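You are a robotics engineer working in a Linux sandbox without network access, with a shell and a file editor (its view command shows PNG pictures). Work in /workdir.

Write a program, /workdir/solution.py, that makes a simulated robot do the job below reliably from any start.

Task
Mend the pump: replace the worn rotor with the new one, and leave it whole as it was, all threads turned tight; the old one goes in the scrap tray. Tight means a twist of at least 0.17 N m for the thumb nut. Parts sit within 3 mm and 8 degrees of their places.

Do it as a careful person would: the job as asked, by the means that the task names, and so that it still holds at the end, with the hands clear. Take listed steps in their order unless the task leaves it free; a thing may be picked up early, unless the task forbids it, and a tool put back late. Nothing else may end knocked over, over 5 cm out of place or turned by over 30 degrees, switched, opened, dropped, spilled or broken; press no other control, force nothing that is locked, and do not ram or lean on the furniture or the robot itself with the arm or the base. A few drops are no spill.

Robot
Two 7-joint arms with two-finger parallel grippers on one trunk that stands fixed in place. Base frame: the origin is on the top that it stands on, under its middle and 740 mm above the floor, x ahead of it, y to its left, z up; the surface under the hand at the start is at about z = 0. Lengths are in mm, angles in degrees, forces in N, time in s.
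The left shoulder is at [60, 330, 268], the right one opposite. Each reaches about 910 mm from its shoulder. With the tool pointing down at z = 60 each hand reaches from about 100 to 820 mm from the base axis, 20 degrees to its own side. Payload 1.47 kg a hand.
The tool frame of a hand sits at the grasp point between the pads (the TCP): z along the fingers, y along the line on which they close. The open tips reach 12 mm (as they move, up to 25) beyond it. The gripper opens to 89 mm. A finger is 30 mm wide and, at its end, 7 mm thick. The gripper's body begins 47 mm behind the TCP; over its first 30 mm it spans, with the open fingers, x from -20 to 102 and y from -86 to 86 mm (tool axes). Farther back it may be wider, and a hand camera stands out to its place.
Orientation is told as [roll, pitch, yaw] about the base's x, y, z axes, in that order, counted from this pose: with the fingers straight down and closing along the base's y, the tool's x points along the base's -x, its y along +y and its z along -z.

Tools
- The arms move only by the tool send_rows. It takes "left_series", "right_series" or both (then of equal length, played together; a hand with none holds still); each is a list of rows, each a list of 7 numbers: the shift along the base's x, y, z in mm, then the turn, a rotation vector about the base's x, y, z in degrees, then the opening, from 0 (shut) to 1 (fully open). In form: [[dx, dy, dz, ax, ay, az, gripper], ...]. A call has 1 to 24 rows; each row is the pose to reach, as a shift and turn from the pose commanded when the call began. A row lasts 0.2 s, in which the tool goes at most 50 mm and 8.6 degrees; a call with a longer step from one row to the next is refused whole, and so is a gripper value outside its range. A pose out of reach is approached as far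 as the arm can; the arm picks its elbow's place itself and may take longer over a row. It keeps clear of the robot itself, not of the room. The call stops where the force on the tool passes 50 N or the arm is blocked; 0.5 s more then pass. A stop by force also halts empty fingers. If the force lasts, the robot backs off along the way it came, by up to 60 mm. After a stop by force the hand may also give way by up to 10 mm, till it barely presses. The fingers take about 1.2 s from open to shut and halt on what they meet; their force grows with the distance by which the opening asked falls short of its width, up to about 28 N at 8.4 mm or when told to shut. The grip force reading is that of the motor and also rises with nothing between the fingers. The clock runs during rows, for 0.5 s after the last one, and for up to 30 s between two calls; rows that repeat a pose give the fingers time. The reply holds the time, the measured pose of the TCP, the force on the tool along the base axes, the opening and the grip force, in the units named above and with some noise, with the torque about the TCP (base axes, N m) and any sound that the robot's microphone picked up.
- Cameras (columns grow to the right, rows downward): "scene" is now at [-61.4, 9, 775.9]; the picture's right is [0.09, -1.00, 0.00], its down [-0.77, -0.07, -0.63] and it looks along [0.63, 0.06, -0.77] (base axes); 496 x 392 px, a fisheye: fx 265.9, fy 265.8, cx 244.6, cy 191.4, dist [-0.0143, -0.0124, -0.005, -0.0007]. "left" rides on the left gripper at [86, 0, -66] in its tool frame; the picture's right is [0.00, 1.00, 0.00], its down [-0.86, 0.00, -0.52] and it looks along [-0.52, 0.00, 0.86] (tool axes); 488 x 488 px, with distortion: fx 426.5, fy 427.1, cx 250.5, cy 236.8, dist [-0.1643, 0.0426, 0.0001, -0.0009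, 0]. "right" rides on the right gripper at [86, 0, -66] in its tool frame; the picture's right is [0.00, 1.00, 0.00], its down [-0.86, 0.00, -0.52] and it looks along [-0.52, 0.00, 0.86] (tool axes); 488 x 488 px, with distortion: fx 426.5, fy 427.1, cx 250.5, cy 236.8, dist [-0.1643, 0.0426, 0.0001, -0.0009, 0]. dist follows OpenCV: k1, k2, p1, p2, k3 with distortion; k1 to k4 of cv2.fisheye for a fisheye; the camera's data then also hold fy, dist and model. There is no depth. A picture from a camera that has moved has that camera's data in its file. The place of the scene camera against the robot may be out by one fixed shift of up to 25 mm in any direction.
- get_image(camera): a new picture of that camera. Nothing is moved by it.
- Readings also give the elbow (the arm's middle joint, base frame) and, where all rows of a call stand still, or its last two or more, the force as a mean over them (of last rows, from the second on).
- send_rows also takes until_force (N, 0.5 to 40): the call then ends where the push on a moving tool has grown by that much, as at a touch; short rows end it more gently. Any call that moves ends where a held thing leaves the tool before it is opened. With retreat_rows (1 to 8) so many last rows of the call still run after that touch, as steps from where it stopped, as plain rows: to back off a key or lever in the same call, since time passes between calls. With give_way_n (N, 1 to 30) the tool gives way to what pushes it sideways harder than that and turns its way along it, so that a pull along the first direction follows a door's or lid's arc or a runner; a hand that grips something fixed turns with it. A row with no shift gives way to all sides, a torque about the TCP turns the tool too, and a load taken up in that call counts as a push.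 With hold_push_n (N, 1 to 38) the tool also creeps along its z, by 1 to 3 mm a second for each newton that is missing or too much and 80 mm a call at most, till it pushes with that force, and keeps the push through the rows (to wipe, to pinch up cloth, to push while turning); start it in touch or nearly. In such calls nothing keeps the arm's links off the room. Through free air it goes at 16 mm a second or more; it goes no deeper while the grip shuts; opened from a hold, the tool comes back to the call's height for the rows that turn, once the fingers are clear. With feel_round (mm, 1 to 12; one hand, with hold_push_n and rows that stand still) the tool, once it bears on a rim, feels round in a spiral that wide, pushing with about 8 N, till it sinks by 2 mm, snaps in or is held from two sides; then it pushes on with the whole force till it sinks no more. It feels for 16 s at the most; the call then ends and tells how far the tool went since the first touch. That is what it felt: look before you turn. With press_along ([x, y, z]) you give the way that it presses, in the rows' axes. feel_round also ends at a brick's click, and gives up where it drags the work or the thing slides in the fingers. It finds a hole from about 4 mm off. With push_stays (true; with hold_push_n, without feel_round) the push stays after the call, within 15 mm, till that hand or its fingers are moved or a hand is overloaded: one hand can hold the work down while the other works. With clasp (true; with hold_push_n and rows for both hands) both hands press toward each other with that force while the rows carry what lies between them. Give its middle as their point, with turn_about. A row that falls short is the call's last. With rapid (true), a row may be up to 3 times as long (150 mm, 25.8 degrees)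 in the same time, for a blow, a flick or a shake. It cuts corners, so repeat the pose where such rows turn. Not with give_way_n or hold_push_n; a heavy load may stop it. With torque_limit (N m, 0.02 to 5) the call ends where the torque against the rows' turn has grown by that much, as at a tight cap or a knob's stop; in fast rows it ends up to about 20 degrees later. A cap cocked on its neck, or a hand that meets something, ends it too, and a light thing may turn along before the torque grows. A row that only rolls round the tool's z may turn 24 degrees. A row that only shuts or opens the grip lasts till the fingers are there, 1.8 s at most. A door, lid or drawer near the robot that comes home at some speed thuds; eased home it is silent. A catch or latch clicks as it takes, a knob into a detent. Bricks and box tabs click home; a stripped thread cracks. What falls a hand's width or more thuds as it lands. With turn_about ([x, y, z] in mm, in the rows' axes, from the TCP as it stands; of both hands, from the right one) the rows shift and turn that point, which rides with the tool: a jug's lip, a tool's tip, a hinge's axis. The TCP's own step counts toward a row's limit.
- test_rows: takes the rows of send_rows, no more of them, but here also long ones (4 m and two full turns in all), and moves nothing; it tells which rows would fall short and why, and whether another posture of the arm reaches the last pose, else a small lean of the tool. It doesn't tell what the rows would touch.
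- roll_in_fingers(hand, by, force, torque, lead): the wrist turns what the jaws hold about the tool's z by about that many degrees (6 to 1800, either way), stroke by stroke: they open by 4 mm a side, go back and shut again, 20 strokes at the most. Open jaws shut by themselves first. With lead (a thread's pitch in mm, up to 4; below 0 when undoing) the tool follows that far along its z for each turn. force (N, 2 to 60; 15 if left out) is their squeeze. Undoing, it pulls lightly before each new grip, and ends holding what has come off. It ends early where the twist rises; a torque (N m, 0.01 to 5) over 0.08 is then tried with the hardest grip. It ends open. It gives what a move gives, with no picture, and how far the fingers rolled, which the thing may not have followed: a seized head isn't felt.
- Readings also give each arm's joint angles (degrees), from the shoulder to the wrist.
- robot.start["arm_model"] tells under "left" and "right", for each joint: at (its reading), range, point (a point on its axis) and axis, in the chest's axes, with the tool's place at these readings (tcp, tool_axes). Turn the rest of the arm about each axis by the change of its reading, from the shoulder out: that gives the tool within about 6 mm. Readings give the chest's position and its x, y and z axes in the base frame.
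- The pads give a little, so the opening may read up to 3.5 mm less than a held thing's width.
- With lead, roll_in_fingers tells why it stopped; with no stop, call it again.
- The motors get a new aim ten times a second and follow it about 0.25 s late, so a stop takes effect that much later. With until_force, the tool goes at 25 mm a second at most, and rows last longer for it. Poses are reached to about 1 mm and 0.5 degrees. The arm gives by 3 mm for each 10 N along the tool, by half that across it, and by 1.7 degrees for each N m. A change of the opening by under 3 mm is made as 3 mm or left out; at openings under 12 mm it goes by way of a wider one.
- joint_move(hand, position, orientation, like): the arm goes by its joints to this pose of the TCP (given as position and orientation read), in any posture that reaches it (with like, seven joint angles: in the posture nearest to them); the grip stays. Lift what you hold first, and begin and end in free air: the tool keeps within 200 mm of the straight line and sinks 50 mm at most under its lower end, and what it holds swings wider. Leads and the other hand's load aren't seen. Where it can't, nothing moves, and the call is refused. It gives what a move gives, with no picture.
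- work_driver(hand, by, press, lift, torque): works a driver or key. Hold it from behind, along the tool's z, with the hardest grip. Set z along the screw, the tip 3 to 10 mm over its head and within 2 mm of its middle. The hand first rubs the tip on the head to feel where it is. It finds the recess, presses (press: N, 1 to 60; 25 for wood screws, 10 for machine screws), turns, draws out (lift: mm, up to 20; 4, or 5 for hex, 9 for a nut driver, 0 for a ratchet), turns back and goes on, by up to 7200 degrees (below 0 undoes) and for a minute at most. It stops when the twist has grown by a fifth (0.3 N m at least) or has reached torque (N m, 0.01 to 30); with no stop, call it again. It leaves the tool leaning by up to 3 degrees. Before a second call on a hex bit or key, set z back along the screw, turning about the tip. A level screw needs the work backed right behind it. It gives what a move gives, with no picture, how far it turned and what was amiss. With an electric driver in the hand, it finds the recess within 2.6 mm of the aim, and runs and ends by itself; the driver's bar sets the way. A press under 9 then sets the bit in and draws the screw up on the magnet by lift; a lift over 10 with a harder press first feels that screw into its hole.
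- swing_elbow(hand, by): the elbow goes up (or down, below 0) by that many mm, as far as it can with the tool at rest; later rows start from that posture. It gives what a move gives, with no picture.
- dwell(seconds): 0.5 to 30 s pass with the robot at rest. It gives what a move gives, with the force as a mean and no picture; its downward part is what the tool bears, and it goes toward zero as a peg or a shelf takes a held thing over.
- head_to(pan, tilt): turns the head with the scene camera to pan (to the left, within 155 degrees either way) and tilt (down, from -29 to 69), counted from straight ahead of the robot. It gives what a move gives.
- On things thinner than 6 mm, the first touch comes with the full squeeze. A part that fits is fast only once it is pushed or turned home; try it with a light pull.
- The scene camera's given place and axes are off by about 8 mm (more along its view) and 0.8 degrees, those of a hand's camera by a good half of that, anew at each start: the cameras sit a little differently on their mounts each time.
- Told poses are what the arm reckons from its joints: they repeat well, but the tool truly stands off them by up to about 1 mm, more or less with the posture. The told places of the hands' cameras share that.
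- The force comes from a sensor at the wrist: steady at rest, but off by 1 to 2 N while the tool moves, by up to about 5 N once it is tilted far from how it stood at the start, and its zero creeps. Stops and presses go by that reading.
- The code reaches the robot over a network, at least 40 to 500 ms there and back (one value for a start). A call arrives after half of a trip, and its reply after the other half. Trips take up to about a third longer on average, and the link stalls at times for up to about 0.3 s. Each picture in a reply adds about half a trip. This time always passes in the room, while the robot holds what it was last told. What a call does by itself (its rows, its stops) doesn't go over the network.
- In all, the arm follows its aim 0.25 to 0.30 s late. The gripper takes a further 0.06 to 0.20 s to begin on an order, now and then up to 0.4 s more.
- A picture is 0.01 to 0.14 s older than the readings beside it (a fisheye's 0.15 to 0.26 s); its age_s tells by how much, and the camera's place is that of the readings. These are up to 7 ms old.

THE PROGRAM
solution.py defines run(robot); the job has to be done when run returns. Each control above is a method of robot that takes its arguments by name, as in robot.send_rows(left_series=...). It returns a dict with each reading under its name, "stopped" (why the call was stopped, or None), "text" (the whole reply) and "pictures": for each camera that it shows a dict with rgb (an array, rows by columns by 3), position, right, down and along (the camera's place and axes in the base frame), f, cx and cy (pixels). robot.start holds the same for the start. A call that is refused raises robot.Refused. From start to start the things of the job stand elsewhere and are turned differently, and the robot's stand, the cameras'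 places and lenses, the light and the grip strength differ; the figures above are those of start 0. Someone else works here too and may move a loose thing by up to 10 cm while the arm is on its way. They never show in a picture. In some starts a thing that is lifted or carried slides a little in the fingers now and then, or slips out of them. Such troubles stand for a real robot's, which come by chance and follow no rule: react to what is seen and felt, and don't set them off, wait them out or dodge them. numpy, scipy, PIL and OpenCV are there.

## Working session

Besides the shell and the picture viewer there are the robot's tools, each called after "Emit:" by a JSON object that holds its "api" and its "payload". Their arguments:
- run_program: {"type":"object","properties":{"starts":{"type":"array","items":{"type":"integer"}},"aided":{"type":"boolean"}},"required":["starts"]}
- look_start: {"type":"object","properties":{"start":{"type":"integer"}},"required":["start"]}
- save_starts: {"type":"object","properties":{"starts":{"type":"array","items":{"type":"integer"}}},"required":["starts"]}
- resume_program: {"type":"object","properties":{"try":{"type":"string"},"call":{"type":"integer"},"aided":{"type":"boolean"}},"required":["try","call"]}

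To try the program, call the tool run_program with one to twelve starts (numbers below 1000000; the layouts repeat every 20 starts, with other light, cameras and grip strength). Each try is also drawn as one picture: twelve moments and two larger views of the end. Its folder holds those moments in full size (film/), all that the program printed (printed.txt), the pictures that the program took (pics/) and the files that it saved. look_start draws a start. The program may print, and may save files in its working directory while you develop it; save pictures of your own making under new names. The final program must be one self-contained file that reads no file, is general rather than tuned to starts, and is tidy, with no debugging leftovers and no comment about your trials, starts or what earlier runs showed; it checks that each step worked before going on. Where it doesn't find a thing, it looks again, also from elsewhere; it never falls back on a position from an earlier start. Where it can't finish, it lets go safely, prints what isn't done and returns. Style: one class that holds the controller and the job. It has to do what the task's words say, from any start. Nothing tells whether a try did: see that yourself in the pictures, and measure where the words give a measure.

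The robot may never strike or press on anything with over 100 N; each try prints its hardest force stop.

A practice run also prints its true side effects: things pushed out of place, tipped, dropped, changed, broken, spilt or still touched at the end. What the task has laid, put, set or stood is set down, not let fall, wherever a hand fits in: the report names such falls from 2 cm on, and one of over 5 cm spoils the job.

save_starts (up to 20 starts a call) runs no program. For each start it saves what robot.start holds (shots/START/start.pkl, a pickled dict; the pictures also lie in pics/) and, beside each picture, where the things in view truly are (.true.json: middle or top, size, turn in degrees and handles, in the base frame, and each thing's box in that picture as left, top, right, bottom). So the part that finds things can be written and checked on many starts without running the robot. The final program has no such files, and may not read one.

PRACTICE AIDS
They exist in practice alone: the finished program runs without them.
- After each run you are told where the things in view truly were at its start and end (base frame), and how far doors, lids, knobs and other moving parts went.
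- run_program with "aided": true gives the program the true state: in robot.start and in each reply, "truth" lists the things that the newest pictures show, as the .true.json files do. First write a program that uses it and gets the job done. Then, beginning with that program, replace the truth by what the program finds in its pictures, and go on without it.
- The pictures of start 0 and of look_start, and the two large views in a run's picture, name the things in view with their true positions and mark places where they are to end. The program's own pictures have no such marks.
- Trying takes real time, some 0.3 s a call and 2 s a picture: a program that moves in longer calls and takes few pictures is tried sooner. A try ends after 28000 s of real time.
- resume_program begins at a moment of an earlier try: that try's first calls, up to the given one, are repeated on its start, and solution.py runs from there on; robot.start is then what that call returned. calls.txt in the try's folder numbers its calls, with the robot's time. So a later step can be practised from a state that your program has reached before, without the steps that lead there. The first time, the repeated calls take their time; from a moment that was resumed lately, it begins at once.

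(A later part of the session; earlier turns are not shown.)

```bash
cd /workdir; sed -n 1,420p dev/core.py
```

```text
"""Mends the pump: nuts and cover off, worn rotor to the tray, new rotor in, all back on.

Lengths are in mm, angles in degrees, and a pose is a 4 x 4 matrix in the base frame.
A part's own frame lies at the middle of its foot. A hand's frame lies at the TCP; with the
fingers down its z points up, the jaws close along its y and the camera is on its -x side.
"""
import cv2
import numpy as np
from numpy.linalg import inv, norm
from scipy.spatial import cKDTree
from scipy.spatial.transform import Rotation

SIDE = {'right': -1, 'left': 1}
SHOULDER = (60, 330)    # the left one, seen from above
REACH = (205, 670)      # distances from a shoulder that are reached with the fingers down
CROSSING = 170          # how far a hand works on the other hand's side
BENCH = (70, -540), (660, 540)
SPAN = 89               # between the open pads
OPEN, LOOSE = 0.5, 0.4  # openings: to take a part, to go round a nut
CRUISE = 150            # TCP height at which an empty hand travels
LOOKOUT = 250           # TCP height for a wide view
LOW = 42                # height at which a held part is carried over the bench
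CALL_BUDGET = 1500

STUD_Y = 52             # the studs stand this far to either side of the shaft
STUD_TOP = 92
ROTOR_Z, COVER_Z, NUT_Z, THREAD_Z = 56, 74, 79, 84      # heights of the parts' feet on the pump
TRAY_FLOOR = 4
THREAD_PITCH = 0.8
STROKE = 264            # wrist turn of one stroke on a nut
TIGHT = 0.21            # N m, with a margin for the sensor's noise

# grip: TCP height over the foot; width: between the pads; period: turn that leaves it the same;
# slack: how much too high it may seem on its seat; tilts: the ways in which it can come to rest
NUT = dict(kind='nut', half=(12.5, 12.5), height=19, grip=28.5, width=24.6, period=0,
           slack=2.2, tilts=(0, 40, 90))
COVER = dict(kind='cover', half=(39, 66), height=25, grip=33, width=28.2, period=180,
             slack=5, tilts=(0, 12, 40))
ROTOR = dict(kind='rotor', half=(23, 23), height=36, grip=45, width=17.9, period=90,
             slack=4, tilts=(0, 20, 40, 90, 127, 180))
TRAY = dict(kind='tray', half=(50, 65), height=28, grip=90, period=180)
PARTS = {'right nut': NUT, 'left nut': NUT, 'cover': COVER, 'new rotor': ROTOR,
         'worn rotor': dict(ROTOR, kind='worn'), 'tray': TRAY}

# The gripper as boxes in the hand's frame: x from, x to, half width, z from, z to.
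# The fingers' half widths count from their pads.
FINGERS = ((-15, 15, 7.5, -25, -10), (-15, 15, 14, -10, 8), (-16, 16, 32, 8, 47))
PALM = ((-102, 20, 62, 47, 75), (-102, 50, 55, 75, 130), (-60, 60, 60, 130, 300))


class PumpRepair:
    """The controller and the job."""

    def __init__(self, robot):
        self.robot = robot
        self.state = robot.start
        self.calls = 0
        self.aim = {}           # per hand: x, y, z, yaw (not wrapped), pitch, roll
        self.sent = {}          # per hand: the pose that the arm was last told
        self.grip = {hand: 1.0 for hand in SIDE}
        self.mount = {camera: np.eye(4) for camera in ('left', 'right', 'scene')}
        self.bias = {hand: np.zeros(3) for hand in SIDE}    # camera's reckoning less the arm's
        self.lens = {hand: inv(self.measured(hand)) @ self.told(self.state['pictures'][hand])
                     for hand in SIDE}                      # told camera pose in the hand's frame
        self.pump = {}          # the pump's pose as each camera sees it
        self.where = {}         # last known pose of each part
        self.fitted = {'right nut', 'left nut', 'cover', 'worn rotor'}
        self.tall = np.zeros((0, 3))    # points on the leaflet and other things to keep off
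        self.hand = None        # the hand at work; the other one is parked
        self.held = None        # name of the part in it
        self.hold = None        # that part's pose in the hand's frame
        self.gap = 0            # the opening with which it was taken
        for hand in SIDE:
            self.resync(hand, 0)

    # ---------------------------------------------------------------- geometry

    @staticmethod
    def pose(x=0, y=0, z=0, yaw=0, pitch=0, roll=0):
        pose = np.eye(4)
        pose[:3, :3] = Rotation.from_euler('xyz', [roll, pitch, yaw], degrees=True).as_matrix()
        pose[:3, 3] = x, y, z
        return pose

    @staticmethod
    def apply(pose, points):
        return points @ pose[:3, :3].T + pose[:3, 3]

    @staticmethod
    def yaw_of(pose):
        return np.degrees(np.arctan2(-pose[0, 1], pose[1, 1]))

    @staticmethod
    def tilt_of(pose):
        return np.degrees(np.arccos(np.clip(pose[2, 2], -1, 1)))

    @staticmethod
    def wrap(angle, near=0, period=360):
        return near + (angle - near + period / 2) % period - period / 2

    @staticmethod
    def solid(*rings, at=(0, 0), flat=(0, 0), corners=40):
        """Corners of a convex body of (radius, height) rings; flat draws them out to rounded boxes."""
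        angle = (np.arange(corners) + 0.5) * 2 * np.pi / corners
        circle = np.c_[np.cos(angle), np.sin(angle)]
        return np.vstack([np.insert(at + radius * circle + np.sign(circle) * flat, 2, z, axis=1)
                          for radius, z in rings])

    @staticmethod
    def box(half_x, half_y, low, high):
        return np.array([[x, y, z] for x in (-half_x, half_x) for y in (-half_y, half_y)
                         for z in (low, high)], float)

    def shape(self, kind):
        """A thing as convex bodies: name -> (corners, colour channel, sign, bodies hiding it).

        The sign tells whether the channel is higher inside the outline than outside it.
        A body without a channel only hides others.
        """
        solid, box = self.solid, self.box
        nut = solid((12.26, 4.15), (12.26, 15.4), (9.18, 19))
        if kind == 'nut':
            return {'nut': (nut, 'light', -1, ('collar',)),
                    'collar': (solid((7.3, 0), (7.3, 4.15)), 'light', -1, ('nut',))}
        if kind == 'tray':
            return {'tray': (solid((11, 0.5), (12, 27.5), flat=(38, 53)), 'red', 1, ())}
        if kind == 'cover':
            holes = {f'hole at {y}': (solid((2.75, 5), at=(0, y)), 'haze', -1, ('neck',))
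                     for y in (-STUD_Y, STUD_Y)}
            return {'plate': (box(38.6, 65.8, 0, 5), 'haze', 1, ('neck',)),
                    'neck': (solid((14, 5), (14, 25)), None, 0, ()),
                    'knob': (solid((13.7, 20.8), (11.6, 25)), 'haze', 1, ()), **holes}
        if kind in ('rotor', 'worn'):
            tint = ('blue', -1) if kind == 'rotor' else ('brown', 1)
            pins = {f'pin at {at}': (solid((1.85, 16.3), at=at, corners=12), 'blue', 1, ('stem',))
                    for at in ((17.5, 0), (0, 17.5), (-17.5, 0), (0, -17.5))}
            return {'stem': (solid((8.93, 16.3), (8.93, 33.3), (7.6, 36)), *tint, ('disc', 'foot')),
                    'disc': (solid((21.8, 14.3), (21.8, 16.3)), *tint, ('stem', 'foot')),
                    'foot': (solid((21.8, 0), (21.8, 2)), *tint, ('stem', 'disc')), **pins}
        nuts = {name: (nut + self.seat_of(name)[:3, 3], 'light', -1, ())
                for name in ('right nut', 'left nut') if name in self.fitted}
        return {'plate': (box(59.3, 99.65, 0, 3), 'blue', 1, ('body', 'head', *nuts)),
                'rim': (solid((31.7, COVER_Z)), 'light', -1, ('knob', *nuts)),
                'body': (box(48, 74, 2, 56), None, 0, ()),
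                'head': (box(40, 67, 54, NUT_Z), None, 0, ()),
                'knob': (solid((14, NUT_Z), (14, 99)), None, 0, ()), **nuts}

    def bulk(self, name):
        """All the corners of a part."""
        return np.vstack([body[0] for body in self.shape(PARTS[name]['kind']).values()])

    def seat_of(self, name):
        """Where a part belongs, in the pump's frame."""
        if PARTS[name] is NUT:
            return self.pose(0, SIDE[name.split()[0]] * STUD_Y, NUT_Z)
        return self.pose(z=COVER_Z if name == 'cover' else ROTOR_Z)

    # ------------------------------------------------------------------ vision

    def told(self, picture):
        """The pose that is given for a picture's camera."""
        pose = self.pose(*picture['position'])
        axes = np.array([picture['right'], picture['down'], picture['along']]).T
        pose[:3, :3] = Rotation.from_matrix(axes).as_matrix()
        return pose

    def take(self, camera):
        """A new picture, with colours relative to the bench's wood and the fingers masked.

        A hand's camera tells its place more finely than the arm does, so the hand goes by it.
        """
        view = dict(self.call('get_image', camera=camera)['pictures'][camera])
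        view['told'] = self.told(view)
        view['eye'] = inv(view['told'] @ self.mount[camera])
        rgb = cv2.GaussianBlur(view['rgb'].astype(np.float32), (0, 0), 0.8) + 1
        r, g, b = cv2.split(rgb)
        wood = (r > 1.12 * g) & (r < 1.55 * g) & (b > 0.45 * g) & (b < 0.82 * g) & (g > 40)
        tone = np.median(rgb[wood], axis=0) if wood.sum() > 500 else (150, 112, 72)
        view['colour'] = rgb / np.float32(tone)
        r, g, b = cv2.split(view['colour'])
        view.update(light=(r + 2 * g + b) / 4, blue=b - g, red=r - g, free=np.ones_like(g))
        view['brown'] = -2 * abs(np.log(r / g / 1.22)) - 0.4 * g    # likeness to the worn rotor
        view['haze'] = ((b - r) / g                                 # likeness to the clear cover
                        - np.hypot(1.33 * np.log(b / g / 1.41), 1.05 * np.log(g / 1.1)))
        if camera in SIDE:
            self.bias[camera] = np.zeros(3)
            view['arm'] = self.measured(camera)
            view['hand'] = self.sent[camera] = view['told'] @ inv(self.lens[camera])
            self.bias[camera] = view['hand'][:3, 3] - view['arm'][:3, 3]
            for finger in self.fingers(self.state[camera + '_width']):
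                self.blank(view, self.apply(view['hand'], finger))
        return view

    def blank(self, view, corners):
        """Masks the part of a picture that a convex body covers."""
        pixels = self.project(view, self.apply(view['eye'], corners))
        cv2.fillConvexPoly(view['free'], cv2.convexHull(np.int32(pixels)), 0)

    def fingers(self, width):
        """Boxes round the two fingers, in the hand's frame."""
        tip = -np.interp(width, [13, 31, 44, 67, 89], [25.2, 24.7, 23.5, 19.3, 12])
        return [self.box(15.5, thick / 2 + 0.6, tip + low, tip + 65)
                + [0, side * (width + thick) / 2, 0]
                for side in (-1, 1) for thick, low in ((7, -0.6), (14, 15), (36, 36))]

    @staticmethod
    def project(view, points):
        """Pixels of points that are given in the camera's frame."""
        depth = np.maximum(points[..., 2], 1)
        x, y, k = points[..., 0] / depth, points[..., 1] / depth, view['dist']
        r2 = x * x + y * y
        if view['model'] == 'fisheye':
            r = np.sqrt(r2) + 1e-9
            angle = np.arctan(r)
            scale = angle * np.polyval([k[3], k[2], k[1], k[0], 1], angle * angle) / r
            x, y = x * scale, y * scale
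        else:
            scale = 1 + r2 * (k[0] + r2 * (k[1] + r2 * k[4])) + 2 * (k[3] * x + k[2] * y)
            x, y = x * scale + k[3] * r2, y * scale + k[2] * r2
        return np.stack([x * view['f'] + view['cx'], y * view['fy'] + view['cy']], -1).clip(-5000, 5000)

    @staticmethod
    def sample(image, pixels):
        """The image's values at a 2-D array of pixels; zero outside of it."""
        return cv2.remap(image, np.float32(pixels), None, cv2.INTER_LINEAR)

    def overhead(self, view, z, low, high, cell):
        """The picture laid on a level plane: the cells' places and a mask for each colour."""
        places = np.moveaxis(np.mgrid[low[0]:high[0]:cell, low[1]:high[1]:cell], 0, -1)
        pixels = self.project(view, self.apply(view['eye'], np.insert(places, 2, z, axis=2)))
        seen = self.sample(view['free'], pixels) > 0.99
        r, g, b = cv2.split(self.sample(view['colour'], pixels) + 1e-6)
        warm, cool, light = r / g, b / g, (r + 2 * g + b) / 4
        masks = {'wood': (abs(warm - 1) < 0.14) & (abs(cool - 1) < 0.2),
                 'white': (cool > 1.2) & (light > 1.15),
                 'tray': warm > 1.6,
                 'rotor': (cool < 0.62) & (warm < 1.3) & (light > 0.3),
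                 'worn': (light < 0.75) & (warm > 1.05) & (warm < 1.6),
                 'cover': (cool > 1.13) & (cool < 2) & (light > 0.6),
                 'nut': (light < 0.55) & (warm < 1.05) & (cool > 1) & (cool < 2.6)}
        masks['other'] = ~masks['wood']
        blue = cv2.blur(np.float32((cool > 2.4 * warm) & seen), (int(220 / cell),) * 2)
        masks['pump'] = masks['other'] & (blue > 0.015)
        return places, {name: np.float32(mask & seen) for name, mask in masks.items()}

    def patches(self, view, kind, low, high, count=3):
        """Places where a patch of the thing's colour and size stands out, the best first."""
        z, inner, outer = {'pump': (35, 80, 125), 'tray': (14, 55, 90), 'cover': (5, 45, 85),
                           'rotor': (14, 20, 34), 'worn': (14, 20, 34), 'nut': (12, 11, 22)}[kind]
        cell = max(2, inner / 12)
        places, masks = self.overhead(view, z, low, high, cell)
        reach = int(1.25 * outer / cell)
        distance = cell * norm(np.mgrid[-reach:reach + 1, -reach:reach + 1], axis=0)
        disc, ring = distance < inner, (distance > outer) & (distance < 1.25 * outer)

        def mean(mask, kernel):
            return cv2.filter2D(mask, -1, kernel / kernel.sum(), borderType=cv2.BORDER_CONSTANT)

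        score = mean(masks[kind], disc) * (1 - 0.8 * mean(masks['other'], ring))
        found = []
        while len(found) < count and score.max() > 0.1:
            place = places[np.unravel_index(score.argmax(), score.shape)]
            distance = norm(places - place, axis=2)
            found.append(places[(distance < inner) & (score > 0.9 * score.max())].mean(0))
            score[distance < 2.3 * inner] = 0
        return found

    def outline(self, view, pose, shape):
        """The visible outline of a shape whose pose is given in the camera's frame.

        Per body: its points, their pixels and outward normals, its channel and its sign.
        """
        hulls = {}
        for name, (corners, *_) in shape.items():
            points = self.apply(pose, corners)
            flat = view['f'] * points[:, :2] / np.maximum(points[:, 2:], 1)
            order = cv2.convexHull(np.float32(flat), returnPoints=False).ravel()
            sides = np.roll(flat[order], -1, axis=0) - flat[order]
            hulls[name] = corners[order], flat[order], sides, norm(sides, axis=1) + 1e-9
        outline = []
        for name, (_, channel, sign, hiders) in shape.items():
            if channel is None:
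                continue
            corners, flat, sides, lengths = hulls[name]
            ends = np.cumsum(lengths)
            along = np.linspace(0, ends[-1], int(np.clip(ends[-1] / 4, 20, 160)), endpoint=False)
            side = np.searchsorted(ends, along)
            share = (1 - (ends[side] - along) / lengths[side])[:, None]
            edge = (np.roll(corners, -1, axis=0) - corners)[side]
            points = corners[side] + share * edge
            pixels = self.project(view, self.apply(pose, points))
            tangent = self.project(view, self.apply(pose, points + 0.01 * edge)) - pixels
            normals = tangent[:, ::-1] * [1, -1] / (norm(tangent, axis=1, keepdims=True) + 1e-12)
            across = pixels[:, None] + np.array([[-3], [3]]) * normals[:, None]
            shown = self.sample(view['free'], across).min(1) > 0.99
            own = flat[side] + share * sides[side]
            for hider in hiders:
                _, starts, walls, spans = hulls[hider]
                outward = walls[:, ::-1] * [1, -1] / spans[:, None]
                shown &= ((own[:, None] - starts) * outward).sum(2).max(1) > 3
            if shown.any():
                outline.append((points[shown], pixels[shown], normals[shown], channel, sign))
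        return outline

    def search(self, views, shape, poses, radius, step):
        """These poses, each shifted within a level square to where it fits best; the best first."""
        shifts = np.mgrid[-radius:radius + 0.1:step, -radius:radius + 0.1:step, 0:1].reshape(3, -1).T
        found = []
        for pose in poses:
            score = np.zeros(len(shifts))
            for view in views:
                seen_as, moved = view['eye'] @ pose, shifts @ view['eye'][:3, :3].T
                gap = max(2.0, 0.7 * step * view['f'] / max(seen_as[2, 3], 50))
                for points, _, normals, channel, sign in self.outline(view, seen_as, shape):
                    skip = 1 + len(points) // 40
                    pixels = self.project(view, self.apply(seen_as, points[::skip]) + moved[:, None])
                    inside, outside = (self.sample(view[channel], pixels + way * gap * normals[::skip])
                                       for way in (-1, 1))
                    contrast = np.clip(sign * (inside - outside), -0.2, 0.2)
                    score += skip * (contrast * self.sample(view['free'], pixels)).sum(1)
            found.append((score.max(), self.pose(*shifts[score.argmax()]) @ pose))
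        return [pose for _, pose in sorted(found, key=lambda item: -item[0])]

    def edges(self, view, pixels, normals, channel, sign, reach):
        """The picture's edges next to an outline, and a weight for each."""
        steps = np.arange(-reach - 1.5, reach + 1.6, 0.5)
        across = pixels[:, None] + steps[:, None] * normals[:, None]
        tangent = (normals[:, ::-1] * [-1, 1])[:, None]
        profile = sum(self.sample(view[channel], across + way * tangent) for way in (-1, 0, 1)) / 3
        slope = np.maximum(sign * (profile[:, :-4] - profile[:, 4:]), 0)
        before, here, after = slope[:, :-2], slope[:, 1:-1], slope[:, 2:]
        peaks = here * ((here >= before) & (here >= after))
        steps = steps[3:-3]
        best = np.arange(len(pixels)), (peaks * np.exp(-0.5 * (steps / reach) ** 2)).argmax(1)
        bend = np.minimum(before[best] - 2 * here[best] + after[best], -1e-6)
        offset = steps[best[1]] + np.clip(0.25 * (before[best] - after[best]) / bend, -0.5, 0.5)
        return pixels + offset[:, None] * normals, np.clip((peaks[best] - 0.03) / 0.1, 0, 1)

    def fit(self, views, shape, poses, spread, start=None, reaches=(8, 5, 3, 3, 2)):
        """Fits a shape to the edges in some views.

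        poses(values) gives its pose in each camera's frame; spread tells how far each value
        may stray from zero. Returns the values and the share of the outline that is borne out.
        """
        prior = 1 / np.square(spread)
        values = np.zeros(len(spread)) if start is None else np.array(start, float)
        for reach in reaches:
            pieces = [(index, points, normals,
                       *self.edges(views[index], pixels, normals, channel, sign, reach))
                      for index, pose in enumerate(poses(values))
                      for points, pixels, normals, channel, sign
                      in self.outline(views[index], pose, shape)]
            if not pieces:
                return values, 0

            def misses(trial):
                placed = poses(trial)
                return np.concatenate([
                    ((self.project(views[i], self.apply(placed[i], points)) - edges) * normals).sum(1)
                    for i, points, normals, edges, _ in pieces])

            strength = np.concatenate([piece[-1] for piece in pieces])
            miss = misses(values)
            slopes = np.array([(misses(values + nudge) - miss) / 0.01
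                               for nudge in 0.01 * np.eye(len(values))])
            change = np.zeros(len(values))
            for scale in np.geomspace(reach + 1, max(2, reach / 3), 8):
                weights = strength / (1 + ((miss + change @ slopes) / scale) ** 2) ** 2
                change = -np.linalg.solve((slopes * weights) @ slopes.T + np.diag(prior),
                                          slopes @ (weights * miss) + prior * values)
            values = values + change
        return values, np.mean((abs(miss + change @ slopes) < 1.2) & (strength > 0.3))

    def match(self, view, kind, guess, radius=9, step=1.5, period=0):
        """The pose of an upright thing near a guess, and how well the picture bears it out."""
        shape = self.shape(kind)
        turns = np.arange(-period / 2, period / 2, 3) if period else [0]
        pose = self.search([view], shape, [guess @ self.pose(yaw=turn) for turn in turns], radius, step)[0]
        values, quality = self.fit(
            [view], shape, lambda v: [view['eye'] @ pose @ self.pose(v[0], v[1], 0, v[2])],
            (10, 10, 10 if period else 0.01))
        pose = pose @ self.pose(values[0], values[1], 0, values[2])
        return pose, quality * self.exposure(view, shape, pose)

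    def exposure(self, view, shape, pose):
        """1 where most of a shape lies in the picture's free part, less where it does not."""
        corners = self.apply(view['eye'] @ pose, next(iter(shape.values()))[0])
        return min(1, self.sample(view['free'], self.project(view, corners)[None]).mean() / 0.7)

    def examine(self, views, name, xy, levels, radius):
        """The pose of a part that may lie in any way near a place, and how well it is borne out."""
        part, corners = PARTS[name], self.bulk(name)
        shape = {body: rest for body, rest in self.shape(part['kind']).items() if 'pin' not in body}
        middle, found = self.pose(z=part['height'] / 2), []
        for tilt in part['tilts']:
            attitudes = [self.pose(yaw=way, pitch=tilt) @ self.pose(yaw=spin - way) @ inv(middle)
                         for way in range(0, 360, 30 if tilt % 180 else 360)
                         for spin in range(0, 180, 12 if part is COVER else 180)]
            poses = [self.pose(*xy, level - self.apply(attitude, corners)[:, 2].min()) @ attitude
                     for attitude in attitudes for level in levels]
            for pose in self.search(views, shape, poses, radius, 4 if part is COVER else 3)[:6]:
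                def placed(values):
                    return pose @ middle @ self.pose(*values) @ inv(middle)

                values, quality = self.fit(
                    views, shape, lambda v: [view['eye'] @ placed(v) for view in views],
                    (5, 5, 5, 10 if part is COVER else 0.01, 10, 10), reaches=(14, 10, 8, 5, 3, 3, 2))
                shown = np.mean([self.exposure(view, shape, placed(values)) for view in views])
                found.append((placed(values), quality * shown))
        return max(found, key=lambda item: item[1])

    def shows_hole(self, view, pose):
        """Whether a nut that seems to stand at this pose has its threaded hole uppermost."""
        hole, face = (self.sample(view['light'], self.project(view, self.apply(
            view['eye'] @ pose, self.solid((radius, NUT['height']))))[None]).mean() for radius in (1, 5))
        return hole < 0.6 * face

    # ------------------------------------------------------------------ motion

    def call(self, control, **arguments):
```

```bash
cd /workdir; sed -n 420,820p dev/core.py
```

```text
    def call(self, control, **arguments):
        self.calls += 1
        if self.calls == CALL_BUDGET:
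            raise RuntimeError('there have been too many attempts')
        reply = getattr(self.robot, control)(**arguments)
        if 'left_position' in reply:
            self.state = reply
        return reply

    def reading(self, name):
        return self.state[f'{self.hand}_{name}']

    def measured(self, hand):
        roll, pitch, yaw = self.state[hand + '_orientation']
        return self.pose(*self.state[hand + '_position'] + self.bias[hand], yaw, pitch, roll)

    def resync(self, hand, near_yaw):
        """Takes the measured pose as the commanded one."""
        pose = self.sent[hand] = self.measured(hand)
        roll, pitch, yaw = self.state[hand + '_orientation']
        self.aim[hand] = np.array([*pose[:3, 3], self.wrap(yaw, near_yaw),
                                   *(lean if abs(lean) > 1.5 else 0 for lean in (pitch, roll))])

    def row(self, aim):
        hand = self.hand
        turn = self.pose(*aim)[:3, :3] @ self.sent[hand][:3, :3].T
        turn = Rotation.from_matrix(turn).as_rotvec(degrees=True)
        swing = aim[3] - self.aim[hand][3]
        if abs(swing) > 90 and swing * turn[2] < 0:
            turn *= 1 - 360 / norm(turn)
        return [*map(float, aim[:3] - self.sent[hand][:3, 3]), *map(float, turn), self.grip[hand]]

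    def follow(self, corners, grip=None, step=35, turn=8, **limit):
        """Sets the fingers, then moves through some aims. False if that was stopped."""
        hand, rows, path = self.hand, [], []
        if grip not in (None, self.grip[hand]):
            self.grip[hand] = grip
            rows.append([0, 0, 0, 0, 0, 0, grip])
        for start, end in zip([self.aim[hand], *corners], corners):
            way = end - start
            rolls = abs(way[3]) > 8 + 24 * norm(way[:3]) and not start[4:].any() and not end[4:].any()
            count = np.ceil(max(norm(way[:3]) / step, norm(way[3:]) / (23.9 if rolls else turn)) - 1e-6)
            if count:
                path += list(np.linspace(start, end, int(count) + 1))
        while rows or path:
            leg, path = [self.aim[hand], *path[:23]], path[23:]
            rows += [self.row(aim) for aim in leg[1:]]
            reply = self.call('send_rows', **{hand + '_series': rows}, **limit)
            stopped, rows, way = reply['stopped'], [], leg[-1] - leg[0]
            miss = inv(self.pose(*leg[-1])) @ self.measured(hand)
            if stopped and 'until_force' in limit and "row's line" in stopped:
                reached = self.measured(hand)[:3, 3] - leg[0][:3]
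                self.aim[hand] = leg[0] + way * (reached @ way[:3]) / (way[:3] @ way[:3])
                self.sent[hand] = self.pose(*self.aim[hand])
            elif stopped or norm(miss[:3, 3]) > 5 or norm(miss[:3, :3] - np.eye(3)) > 0.08:
                self.resync(hand, (leg[0][3] + leg[-1][3]) / 2)
                stopped = True
            elif len(leg) > 1:
                self.aim[hand], self.sent[hand] = leg[-1], self.pose(*leg[-1])
                if 'out of reach' in reply['text']:
                    self.sent[hand] = self.measured(hand)
            self.check_hold()
            if stopped:
                return False
        return True

    def move(self, xy=None, z=None, yaw=None, **options):
        """Moves in a straight line. False if that was stopped."""
        goal = self.aim[self.hand].copy()
        for index, value in ((slice(0, 2), xy), (2, z), (3, yaw)):
            if value is not None:
                goal[index] = value
        return self.follow([goal], **options)

    def lower(self, z, force=6, step=5):
        """Goes down to a height. False if something was touched on the way."""
        return self.move(z=z, step=step, until_force=force)

    def go(self, *goal, **options):
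        """A straight move through free air, which has to arrive."""
        if not self.move(*goal, **options):
            raise RuntimeError(f'the {self.hand} hand did not get through')

    def route(self, start, end):
        """Corners of a path that is straight from above, and rises where things are in the way."""
        line = np.linspace(start, end, 2 + int(abs(end - start)[[0, 1, 3, 4]].max() / 8))
        if self.held:
            line[:, 2] = LOW - min(self.underside(start[4]), self.underside(end[4]))
        else:
            line[:, 2] = np.maximum(line[:, 2], CRUISE)
        needs = self.headroom(line)
        blocked = np.flatnonzero(needs > line[:, 2])
        if not len(blocked):
            return [line[0], line[-1]]
        first, last, high = blocked[0] - 1, blocked[-1] + 1, line.copy()
        high[:, 2] = needs.max()
        return [*((line[0], line[first], high[first]) if first >= 0 else high[:1]),
                *((high[last], line[last], line[-1]) if last < len(line) else high[-1:])]

    def travel(self, xy, yaw, pitch=0, z=0, grip=None, strict=True):
        """Goes over a place, to the height given or the least one that is safe on the way.

        A held part is turned where it is low over the bench.
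        """
        start, end = self.aim[self.hand], np.array([*xy, z, yaw, pitch, 0])
        stations = [start, end]
        if self.held and abs(yaw - start[3]) > 30:
            veer = self.bearing(xy) - self.bearing(start[:2])
            if self.foot() < LOW + 5 and not start[4]:
                stations.insert(1, np.r_[start[:3], yaw - veer, 0, 0])
            else:
                stations.insert(1, np.r_[end[:3], start[3] + veer, 0, 0])
        corners = [aim for leg in zip(stations, stations[1:]) for aim in self.route(*leg)]
        if not self.follow(corners, grip) and strict:
            raise RuntimeError(f'the {self.hand} hand did not get through')

    def park(self, hand):
        """Takes a hand out to its side, in a posture that leaves the wrist free to turn."""
        self.hand = hand
        place = np.array([260, SIDE[hand] * 500, 320])
        yaw = self.bearing(place[:2]) + SIDE[hand] * 45
        self.move(z=max(200, self.aim[hand][2]))
        self.follow([np.r_[place, self.aim[hand][3], 0, 0]], grip=1.0)
        try:
            self.call('joint_move', hand=hand, position=place.tolist(), orientation=[0, 0, float(yaw)],
                      like=[-25, -35, 0, 125, 0, 90, -135])
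            self.aim[hand] = np.array([*place, yaw, 0, 0])
            self.sent[hand] = self.pose(*self.aim[hand])
        except self.robot.Refused:
            self.move(yaw=yaw)
        if norm(self.measured(hand)[:3, 3] - place) > 3:
            self.resync(hand, yaw)
        self.hand = None

    def use(self, hand):
        if self.hand not in (None, hand):
            self.park(self.hand)
        self.hand = hand

    # ---------------------------------------------------------------- planning

    def bearing(self, xy):
        """The direction from the working arm's shoulder to a place."""
        return np.degrees(np.arctan2(xy[1] - SIDE[self.hand] * SHOULDER[1], xy[0] - SHOULDER[0]))

    @staticmethod
    def spare_reach(hand, xy):
        own, other = (norm(xy - np.multiply(SHOULDER, [1, way * SIDE[hand]]), axis=-1)
                      for way in (1, -1))
        return np.min([own - REACH[0], other - REACH[0], REACH[1] - own,
                       CROSSING + SIDE[hand] * xy[..., 1]], axis=0)

    def hand_for(self, xy):
        """The hand that reaches a place; the right one where both do."""
        return max(SIDE, key=lambda hand: min(0, self.spare_reach(hand, xy)))

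    def obstacles(self, *ignored):
        """Points on all that the gripper and what it holds have to keep off."""
        pump = self.pump['right']
        blocks = [(pump, (60, 100), 4), (pump, (49, 75), 56), (pump, (46, 67), COVER_Z)]
        blocks += [(pump @ self.pose(y=side * STUD_Y), (4, 4), STUD_TOP) for side in (-1, 1)]
        if 'robot' not in ignored:
            blocks += [(self.pose(SHOULDER[0], side * SHOULDER[1]), (60, 60), 350) for side in (-1, 1)]
            blocks.append((self.pose(5), (45, 45), 350))
        for name, pose in self.where.items():
            if name == 'cover' and name not in ignored:
                blocks += [(pose, COVER['half'], 5), (pose, (14, 14), COVER['height'])]
            elif name not in ignored:
                blocks.append((pose, PARTS[name]['half'], PARTS[name]['height']))
        points = [self.tall]
        for pose, half, height in blocks:
            grid = np.meshgrid(*(np.linspace(-h, h, int(h / 4) + 1) for h in half),
                               np.linspace(0, height, 4))
            points.append(self.apply(pose, np.reshape(grid, (3, -1)).T))
        return np.vstack(points)

    @staticmethod
    def gripper(opening=OPEN * SPAN):
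        """The boxes that hold the gripper, by their lowest and highest corners."""
        boxes = np.vstack([np.add(FINGERS, [0, 0, opening / 2, 0, 0]), PALM])
        return zip(boxes[:, [0, 2, 3]] * [1, -1, 1], boxes[:, [1, 2, 4]])

    def clearance(self, pose, points, opening=OPEN * SPAN):
        """The least distance between the gripper at a pose and some points."""
        points = self.apply(inv(pose), points)
        return min(norm(points - points.clip(low, high), axis=1).min(initial=99)
                   for low, high in self.gripper(opening))

    def underside(self, pitch):
        """The height of the held part's lowest point over the TCP."""
        return self.apply(self.pose(pitch=pitch) @ self.hold, self.bulk(self.held))[:, 2].min()

    def headroom(self, aims):
        """For each aim, the least TCP height at which gripper and load pass over all things."""
        bodies = [(self.box(1, 1, -1, 1) * (high - low) / 2 + (high + low) / 2, 8)
                  for low, high in self.gripper()]
        if self.held:
            bodies.append((self.apply(self.hold, self.bulk(self.held)), 20))
        points, heights = self.obstacles(self.held, 'robot'), []
        for x, y, _, yaw, pitch, _ in aims:
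            local = self.apply(inv(self.pose(x, y, 0, yaw)), points[norm(points[:, :2] - (x, y), axis=1) < 330])
            needs = []
            for corners, gap in bodies:
                corners = self.apply(self.pose(pitch=pitch), corners)
                low, high = corners.min(0), corners.max(0)
                below = np.all((local[:, :2] > low[:2] - gap) & (local[:, :2] < high[:2] + gap), axis=1)
                needs.append(local[below, 2].max(initial=0) - low[2] + 7)
            heights.append(max(needs))
        return np.array(heights)

    def yaws(self, xy, square, turns):
        """Those of the yaws square + turn that the wrist can take at a place, by their turns.

        Each comes with its distance from the wrist's easiest one.
        """
        side, bearing = SIDE[self.hand], self.bearing(xy)
        swings = {turn: side * (square + turn - bearing) % 360 for turn in turns}
        return [(turn, bearing + side * swing, abs(swing - 55))
                for turn, swing in swings.items() if 20 <= swing <= 340]

    def stances(self, xy, z, points, square=0, costs=None, pitch=0):
        """The hand's yaws at a place and the room that each leaves it, the best first.

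        costs tells by which turns they may differ from square, and how much less each is liked.
        """
        costs = costs or self.squarely(NUT)
        points = points[norm(points[:, :2] - xy, axis=1) < (330 if pitch else 170)]
        options = []
        for turn, yaw, strain in self.yaws(xy, square, costs):
            room = self.clearance(self.pose(*xy, z, yaw, pitch), points)
            options.append((costs[turn] + 0.03 * strain - min(room, 22), yaw, room))
        return [option[1:] for option in sorted(options)]

    def stance(self, *place, **options):
        return self.stances(*place, **options)[0][0]

    @staticmethod
    def squarely(part):
        """Costs that favour taking a part square to its sides."""
        return {turn: 9 * bool(turn % (part['period'] or 15)) for turn in range(0, 360, 15)}

    def reachable(self, aims):
        """The first of some aims that the arm can take."""
        for aim in aims[:40]:
            over = np.r_[aim[:2], aim[2] + 80, aim[3:]]
            rows = [self.row(step) for step in (*np.linspace(self.aim[self.hand], over, 16)[1:], aim)]
            if 'fall short' not in self.call('test_rows', **{self.hand + '_series': rows})['text']:
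                return aim
        raise RuntimeError(f'the {self.hand} hand does not get there')

    def free_spot(self, name):
        """A clear place for a part near the pump, in the scene camera's sight, and a yaw."""
        part, pump = PARTS[name], self.pump[self.hand]
        points = self.obstacles(name)
        spots = np.mgrid[130:560:12, -450:450:12].reshape(2, -1).T
        gap = cKDTree(points[:, :2]).query(spots)[0]
        spots = spots[(gap > max(50, norm(part['half']) + 18)) & (self.spare_reach(self.hand, spots) > 15)]
        spare = np.maximum(*(self.spare_reach(hand, spots) for hand in SIDE))
        cost = (norm(spots - self.aim[self.hand][:2], axis=1) + 0.5 * np.maximum(spots[:, 0] - pump[0, 3], 0)
                + 1.5 * np.maximum(100 - spare, 0) + 1.5 * np.maximum(180 - norm(spots, axis=1), 0))
        for spot in spots[np.argsort(cost)][:300]:
            yaw, room = self.stances(spot, part['grip'], points, self.aim[self.hand][3], self.squarely(part))[0]
            if room > 20:
                return spot, yaw
        raise RuntimeError(f'there is no free place for the {name}')

    @staticmethod
    def righting(axis):
        """The pitch that best rights a part whose axis is given in the hand's frame, and the tilt left."""
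        lean = np.degrees(np.arctan2(axis[0], axis[2]))
        pitch = np.clip(-lean, -30, 45)
        return pitch, abs(lean + pitch)

    def awkward_grasps(self, name, pose):
        """Aims that take a part which lies askew or close to something, the best first, and an opening.

        A knob or stem is taken along its axis; a nut, or a rotor that lies, from any side.
        """
        part, axis = PARTS[name], pose[:3, 2]
        by_waist = part is not COVER and self.tilt_of(pose) > 60
        handle = self.apply(pose, np.array([0, 0, 10 if by_waist else part['grip'] - 17]))
        opening = 12 + (2 * part['half'][0] if by_waist else part['width'])
        floor = self.apply(pose, self.bulk(name))[:, 2].min()
        points = self.obstacles(name)
        points = points[norm(points[:, :2] - handle[:2], axis=1) < 330]
        tips, options = self.box(15, opening / 2 + 7, -25, -25), []
        for _, yaw, strain in self.yaws(handle, np.degrees(np.arctan2(axis[1], axis[0])), range(0, 360, 15)):
            for pitch in range(-30, 61, 10):
                turn = self.pose(yaw=yaw, pitch=pitch)
                seen = axis @ turn[:3, :3]
                skew = np.degrees(np.arcsin(abs(seen[1])))
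                if 20 < skew < 70 or not (by_waist or part is NUT or seen[2] > 0.98):
                    continue
                for aside, depth in ((x, z) for x in (0, -5, 5, -9, 9) for z in (17, 20, 22)):
                    tcp = handle + turn[:3, :3] @ (aside, 0, depth)
                    if self.apply(turn, tips)[:, 2].min() + tcp[2] < floor + 1.5:
                        continue
                    room = self.clearance(self.pose(*tcp, yaw, pitch), points, opening)
                    cost = (0.2 * max(self.righting(seen)[1], 10) + 0.3 * skew + 0.1 * abs(aside)
                            + 0.3 * depth + 0.02 * abs(pitch) + 0.005 * strain - 2 * min(room, 6))
                    if room > 1:
                        options.append((cost, *tcp, yaw, pitch, 0))
        best = {}
        for option in sorted(options):
            best.setdefault(option[4:6], np.array(option[1:]))
        return list(best.values()), opening

    # ----------------------------------------------------------------- looking

    def survey(self):
        """A picture of the whole bench, with both hands out of the way."""
        if self.hand:
            self.park(self.hand)
        view = self.take('scene')
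        if 'right' in self.pump:
            view['eye'] = view['eye'] @ self.pump['scene'] @ inv(self.pump['right'])
        return view

    def find_pump(self):
        for pan, tilt in ((0, 62), (20, 50), (-20, 50)):
            self.call('head_to', pan=pan, tilt=tilt)
            view = self.survey()
            found = [self.match(view, 'pump', self.pose(*place), 21, 3, 180)
                     for place in self.patches(view, 'pump', *BENCH)]
            pose, quality = max(found, key=lambda item: item[1], default=(None, 0))
            if quality > 0.52:
                self.pump['scene'] = self.pose(*pose[:2, 3], 0, self.wrap(self.yaw_of(pose), 0, 180))
                return view
        raise RuntimeError('the pump is not in sight')

    def calibrate(self, hand):
        """Views the pump from all round, to find it and how the camera sits on the hand."""
        self.use(hand)
        guess = self.pump.get('right', self.pump['scene'])
        self.go(guess[:2, 3], 235, self.bearing(guess[:2, 3]) + SIDE[hand] * 55)
        views = [self.take(hand)]
        guess, _ = self.match(views[0], 'pump', guess, 57, 3, 12)
        shape, values = self.shape('pump'), np.zeros(9)

        def placed(v):
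            return guess @ self.pose(v[6], v[7], 0, v[8])

        def poses(v):
            return [inv(view['told'] @ self.pose(*v[:6])) @ placed(v) for view in views]

        for y, swing, z in ((-45, 45, 150), (0, 135, 160), (45, 225, 150), (0, 315, 160)):
            xy = self.apply(placed(values), np.array([0, y, 0]))[:2]
            self.go(xy, z, self.bearing(xy) + SIDE[hand] * swing)
            views.append(self.take(hand))
            values, quality = self.fit(views, shape, poses, (8, 8, 8, 1, 1, 1, 10, 10, 3), values,
                                       (28, 20, 14, 8, 5, 3, 2))
        if quality < 0.55:
            raise RuntimeError(f'the {hand} camera does not find the pump')
        self.mount[hand], self.pump[hand] = self.pose(*values[:6]), placed(values)
        lens = np.mean([inv(view['arm']) @ view['told'] for view in views[1:]], axis=0)
        lens[:3, :3] = Rotation.from_matrix(lens[:3, :3]).as_matrix()
        self.lens[hand] = lens

    def map_bench(self, view):
        """Notes the large things on the bench, such as the leaflet, as obstacles."""
        cell = 4
        places, masks = self.overhead(view, 0, (0, -680), (800, 680), cell)
        pixels = self.project(view, self.apply(view['eye'], np.insert(places, 2, 0, axis=2)))
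        shadow = np.zeros_like(view['free'])
        pump = np.vstack([self.box(70, 110, 0, 3), self.box(48, 75, 0, 100)])
        corners = self.project(view, self.apply(view['eye'] @ self.pump['right'], pump))
        cv2.fillConvexPoly(shadow, cv2.convexHull(np.int32(corners)), 1)
        large = masks['other'] * (self.sample(shadow, pixels) < 0.5)
        large *= 1 - cv2.dilate(masks['tray'], np.ones((5, 5)))
        large = cv2.morphologyEx(np.uint8(large), cv2.MORPH_OPEN, np.ones((15, 15), np.uint8))
        depth = cell * cv2.distanceTransform(large, cv2.DIST_L2, 3)
        points = np.dstack([places, np.minimum(20 + 4 * depth, 280)])[::2, ::2]
        self.tall = points[large[::2, ::2] > 0]

    def prepare(self):
        for hand in SIDE:
            self.park(hand)
        view = self.find_pump()
        for hand in ('left', 'right'):
            self.calibrate(hand)
        view['eye'] = view['eye'] @ self.pump['scene'] @ inv(self.pump['right'])
        self.map_bench(view)
        self.where = {name: self.pump['right'] @ self.seat_of(name) for name in self.fitted}
        for name in ('tray', 'new rotor'):
            for place in self.patches(view, PARTS[name]['kind'], *BENCH, count=1):
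                self.where[name] = self.pose(*place)

    def look(self, name, xy, height=CRUISE, anew=False):
        """A picture of a place, or one more from another side. A nut's twin is masked in it."""
        part, square = PARTS[name], self.yaw_of(self.where.get(name, np.eye(4)))
        self.use(self.hand_for(xy))
        costs = self.squarely(part)
        if anew:
            square = self.aim[self.hand][3] + SIDE[self.hand] * 120
            costs = {turn: abs(turn) / 4 for turn in range(-45, 46, 15)}
        z = part['grip'] if height == CRUISE else height - 60
        self.travel(xy, self.stance(xy, z, self.obstacles(name), square, costs), z=height,
                    grip=OPEN if height == CRUISE else 1.0, strict=False)
        view = self.take(self.hand)
        for other, pose in self.where.items():
            if other != name and PARTS[other] is part:
```

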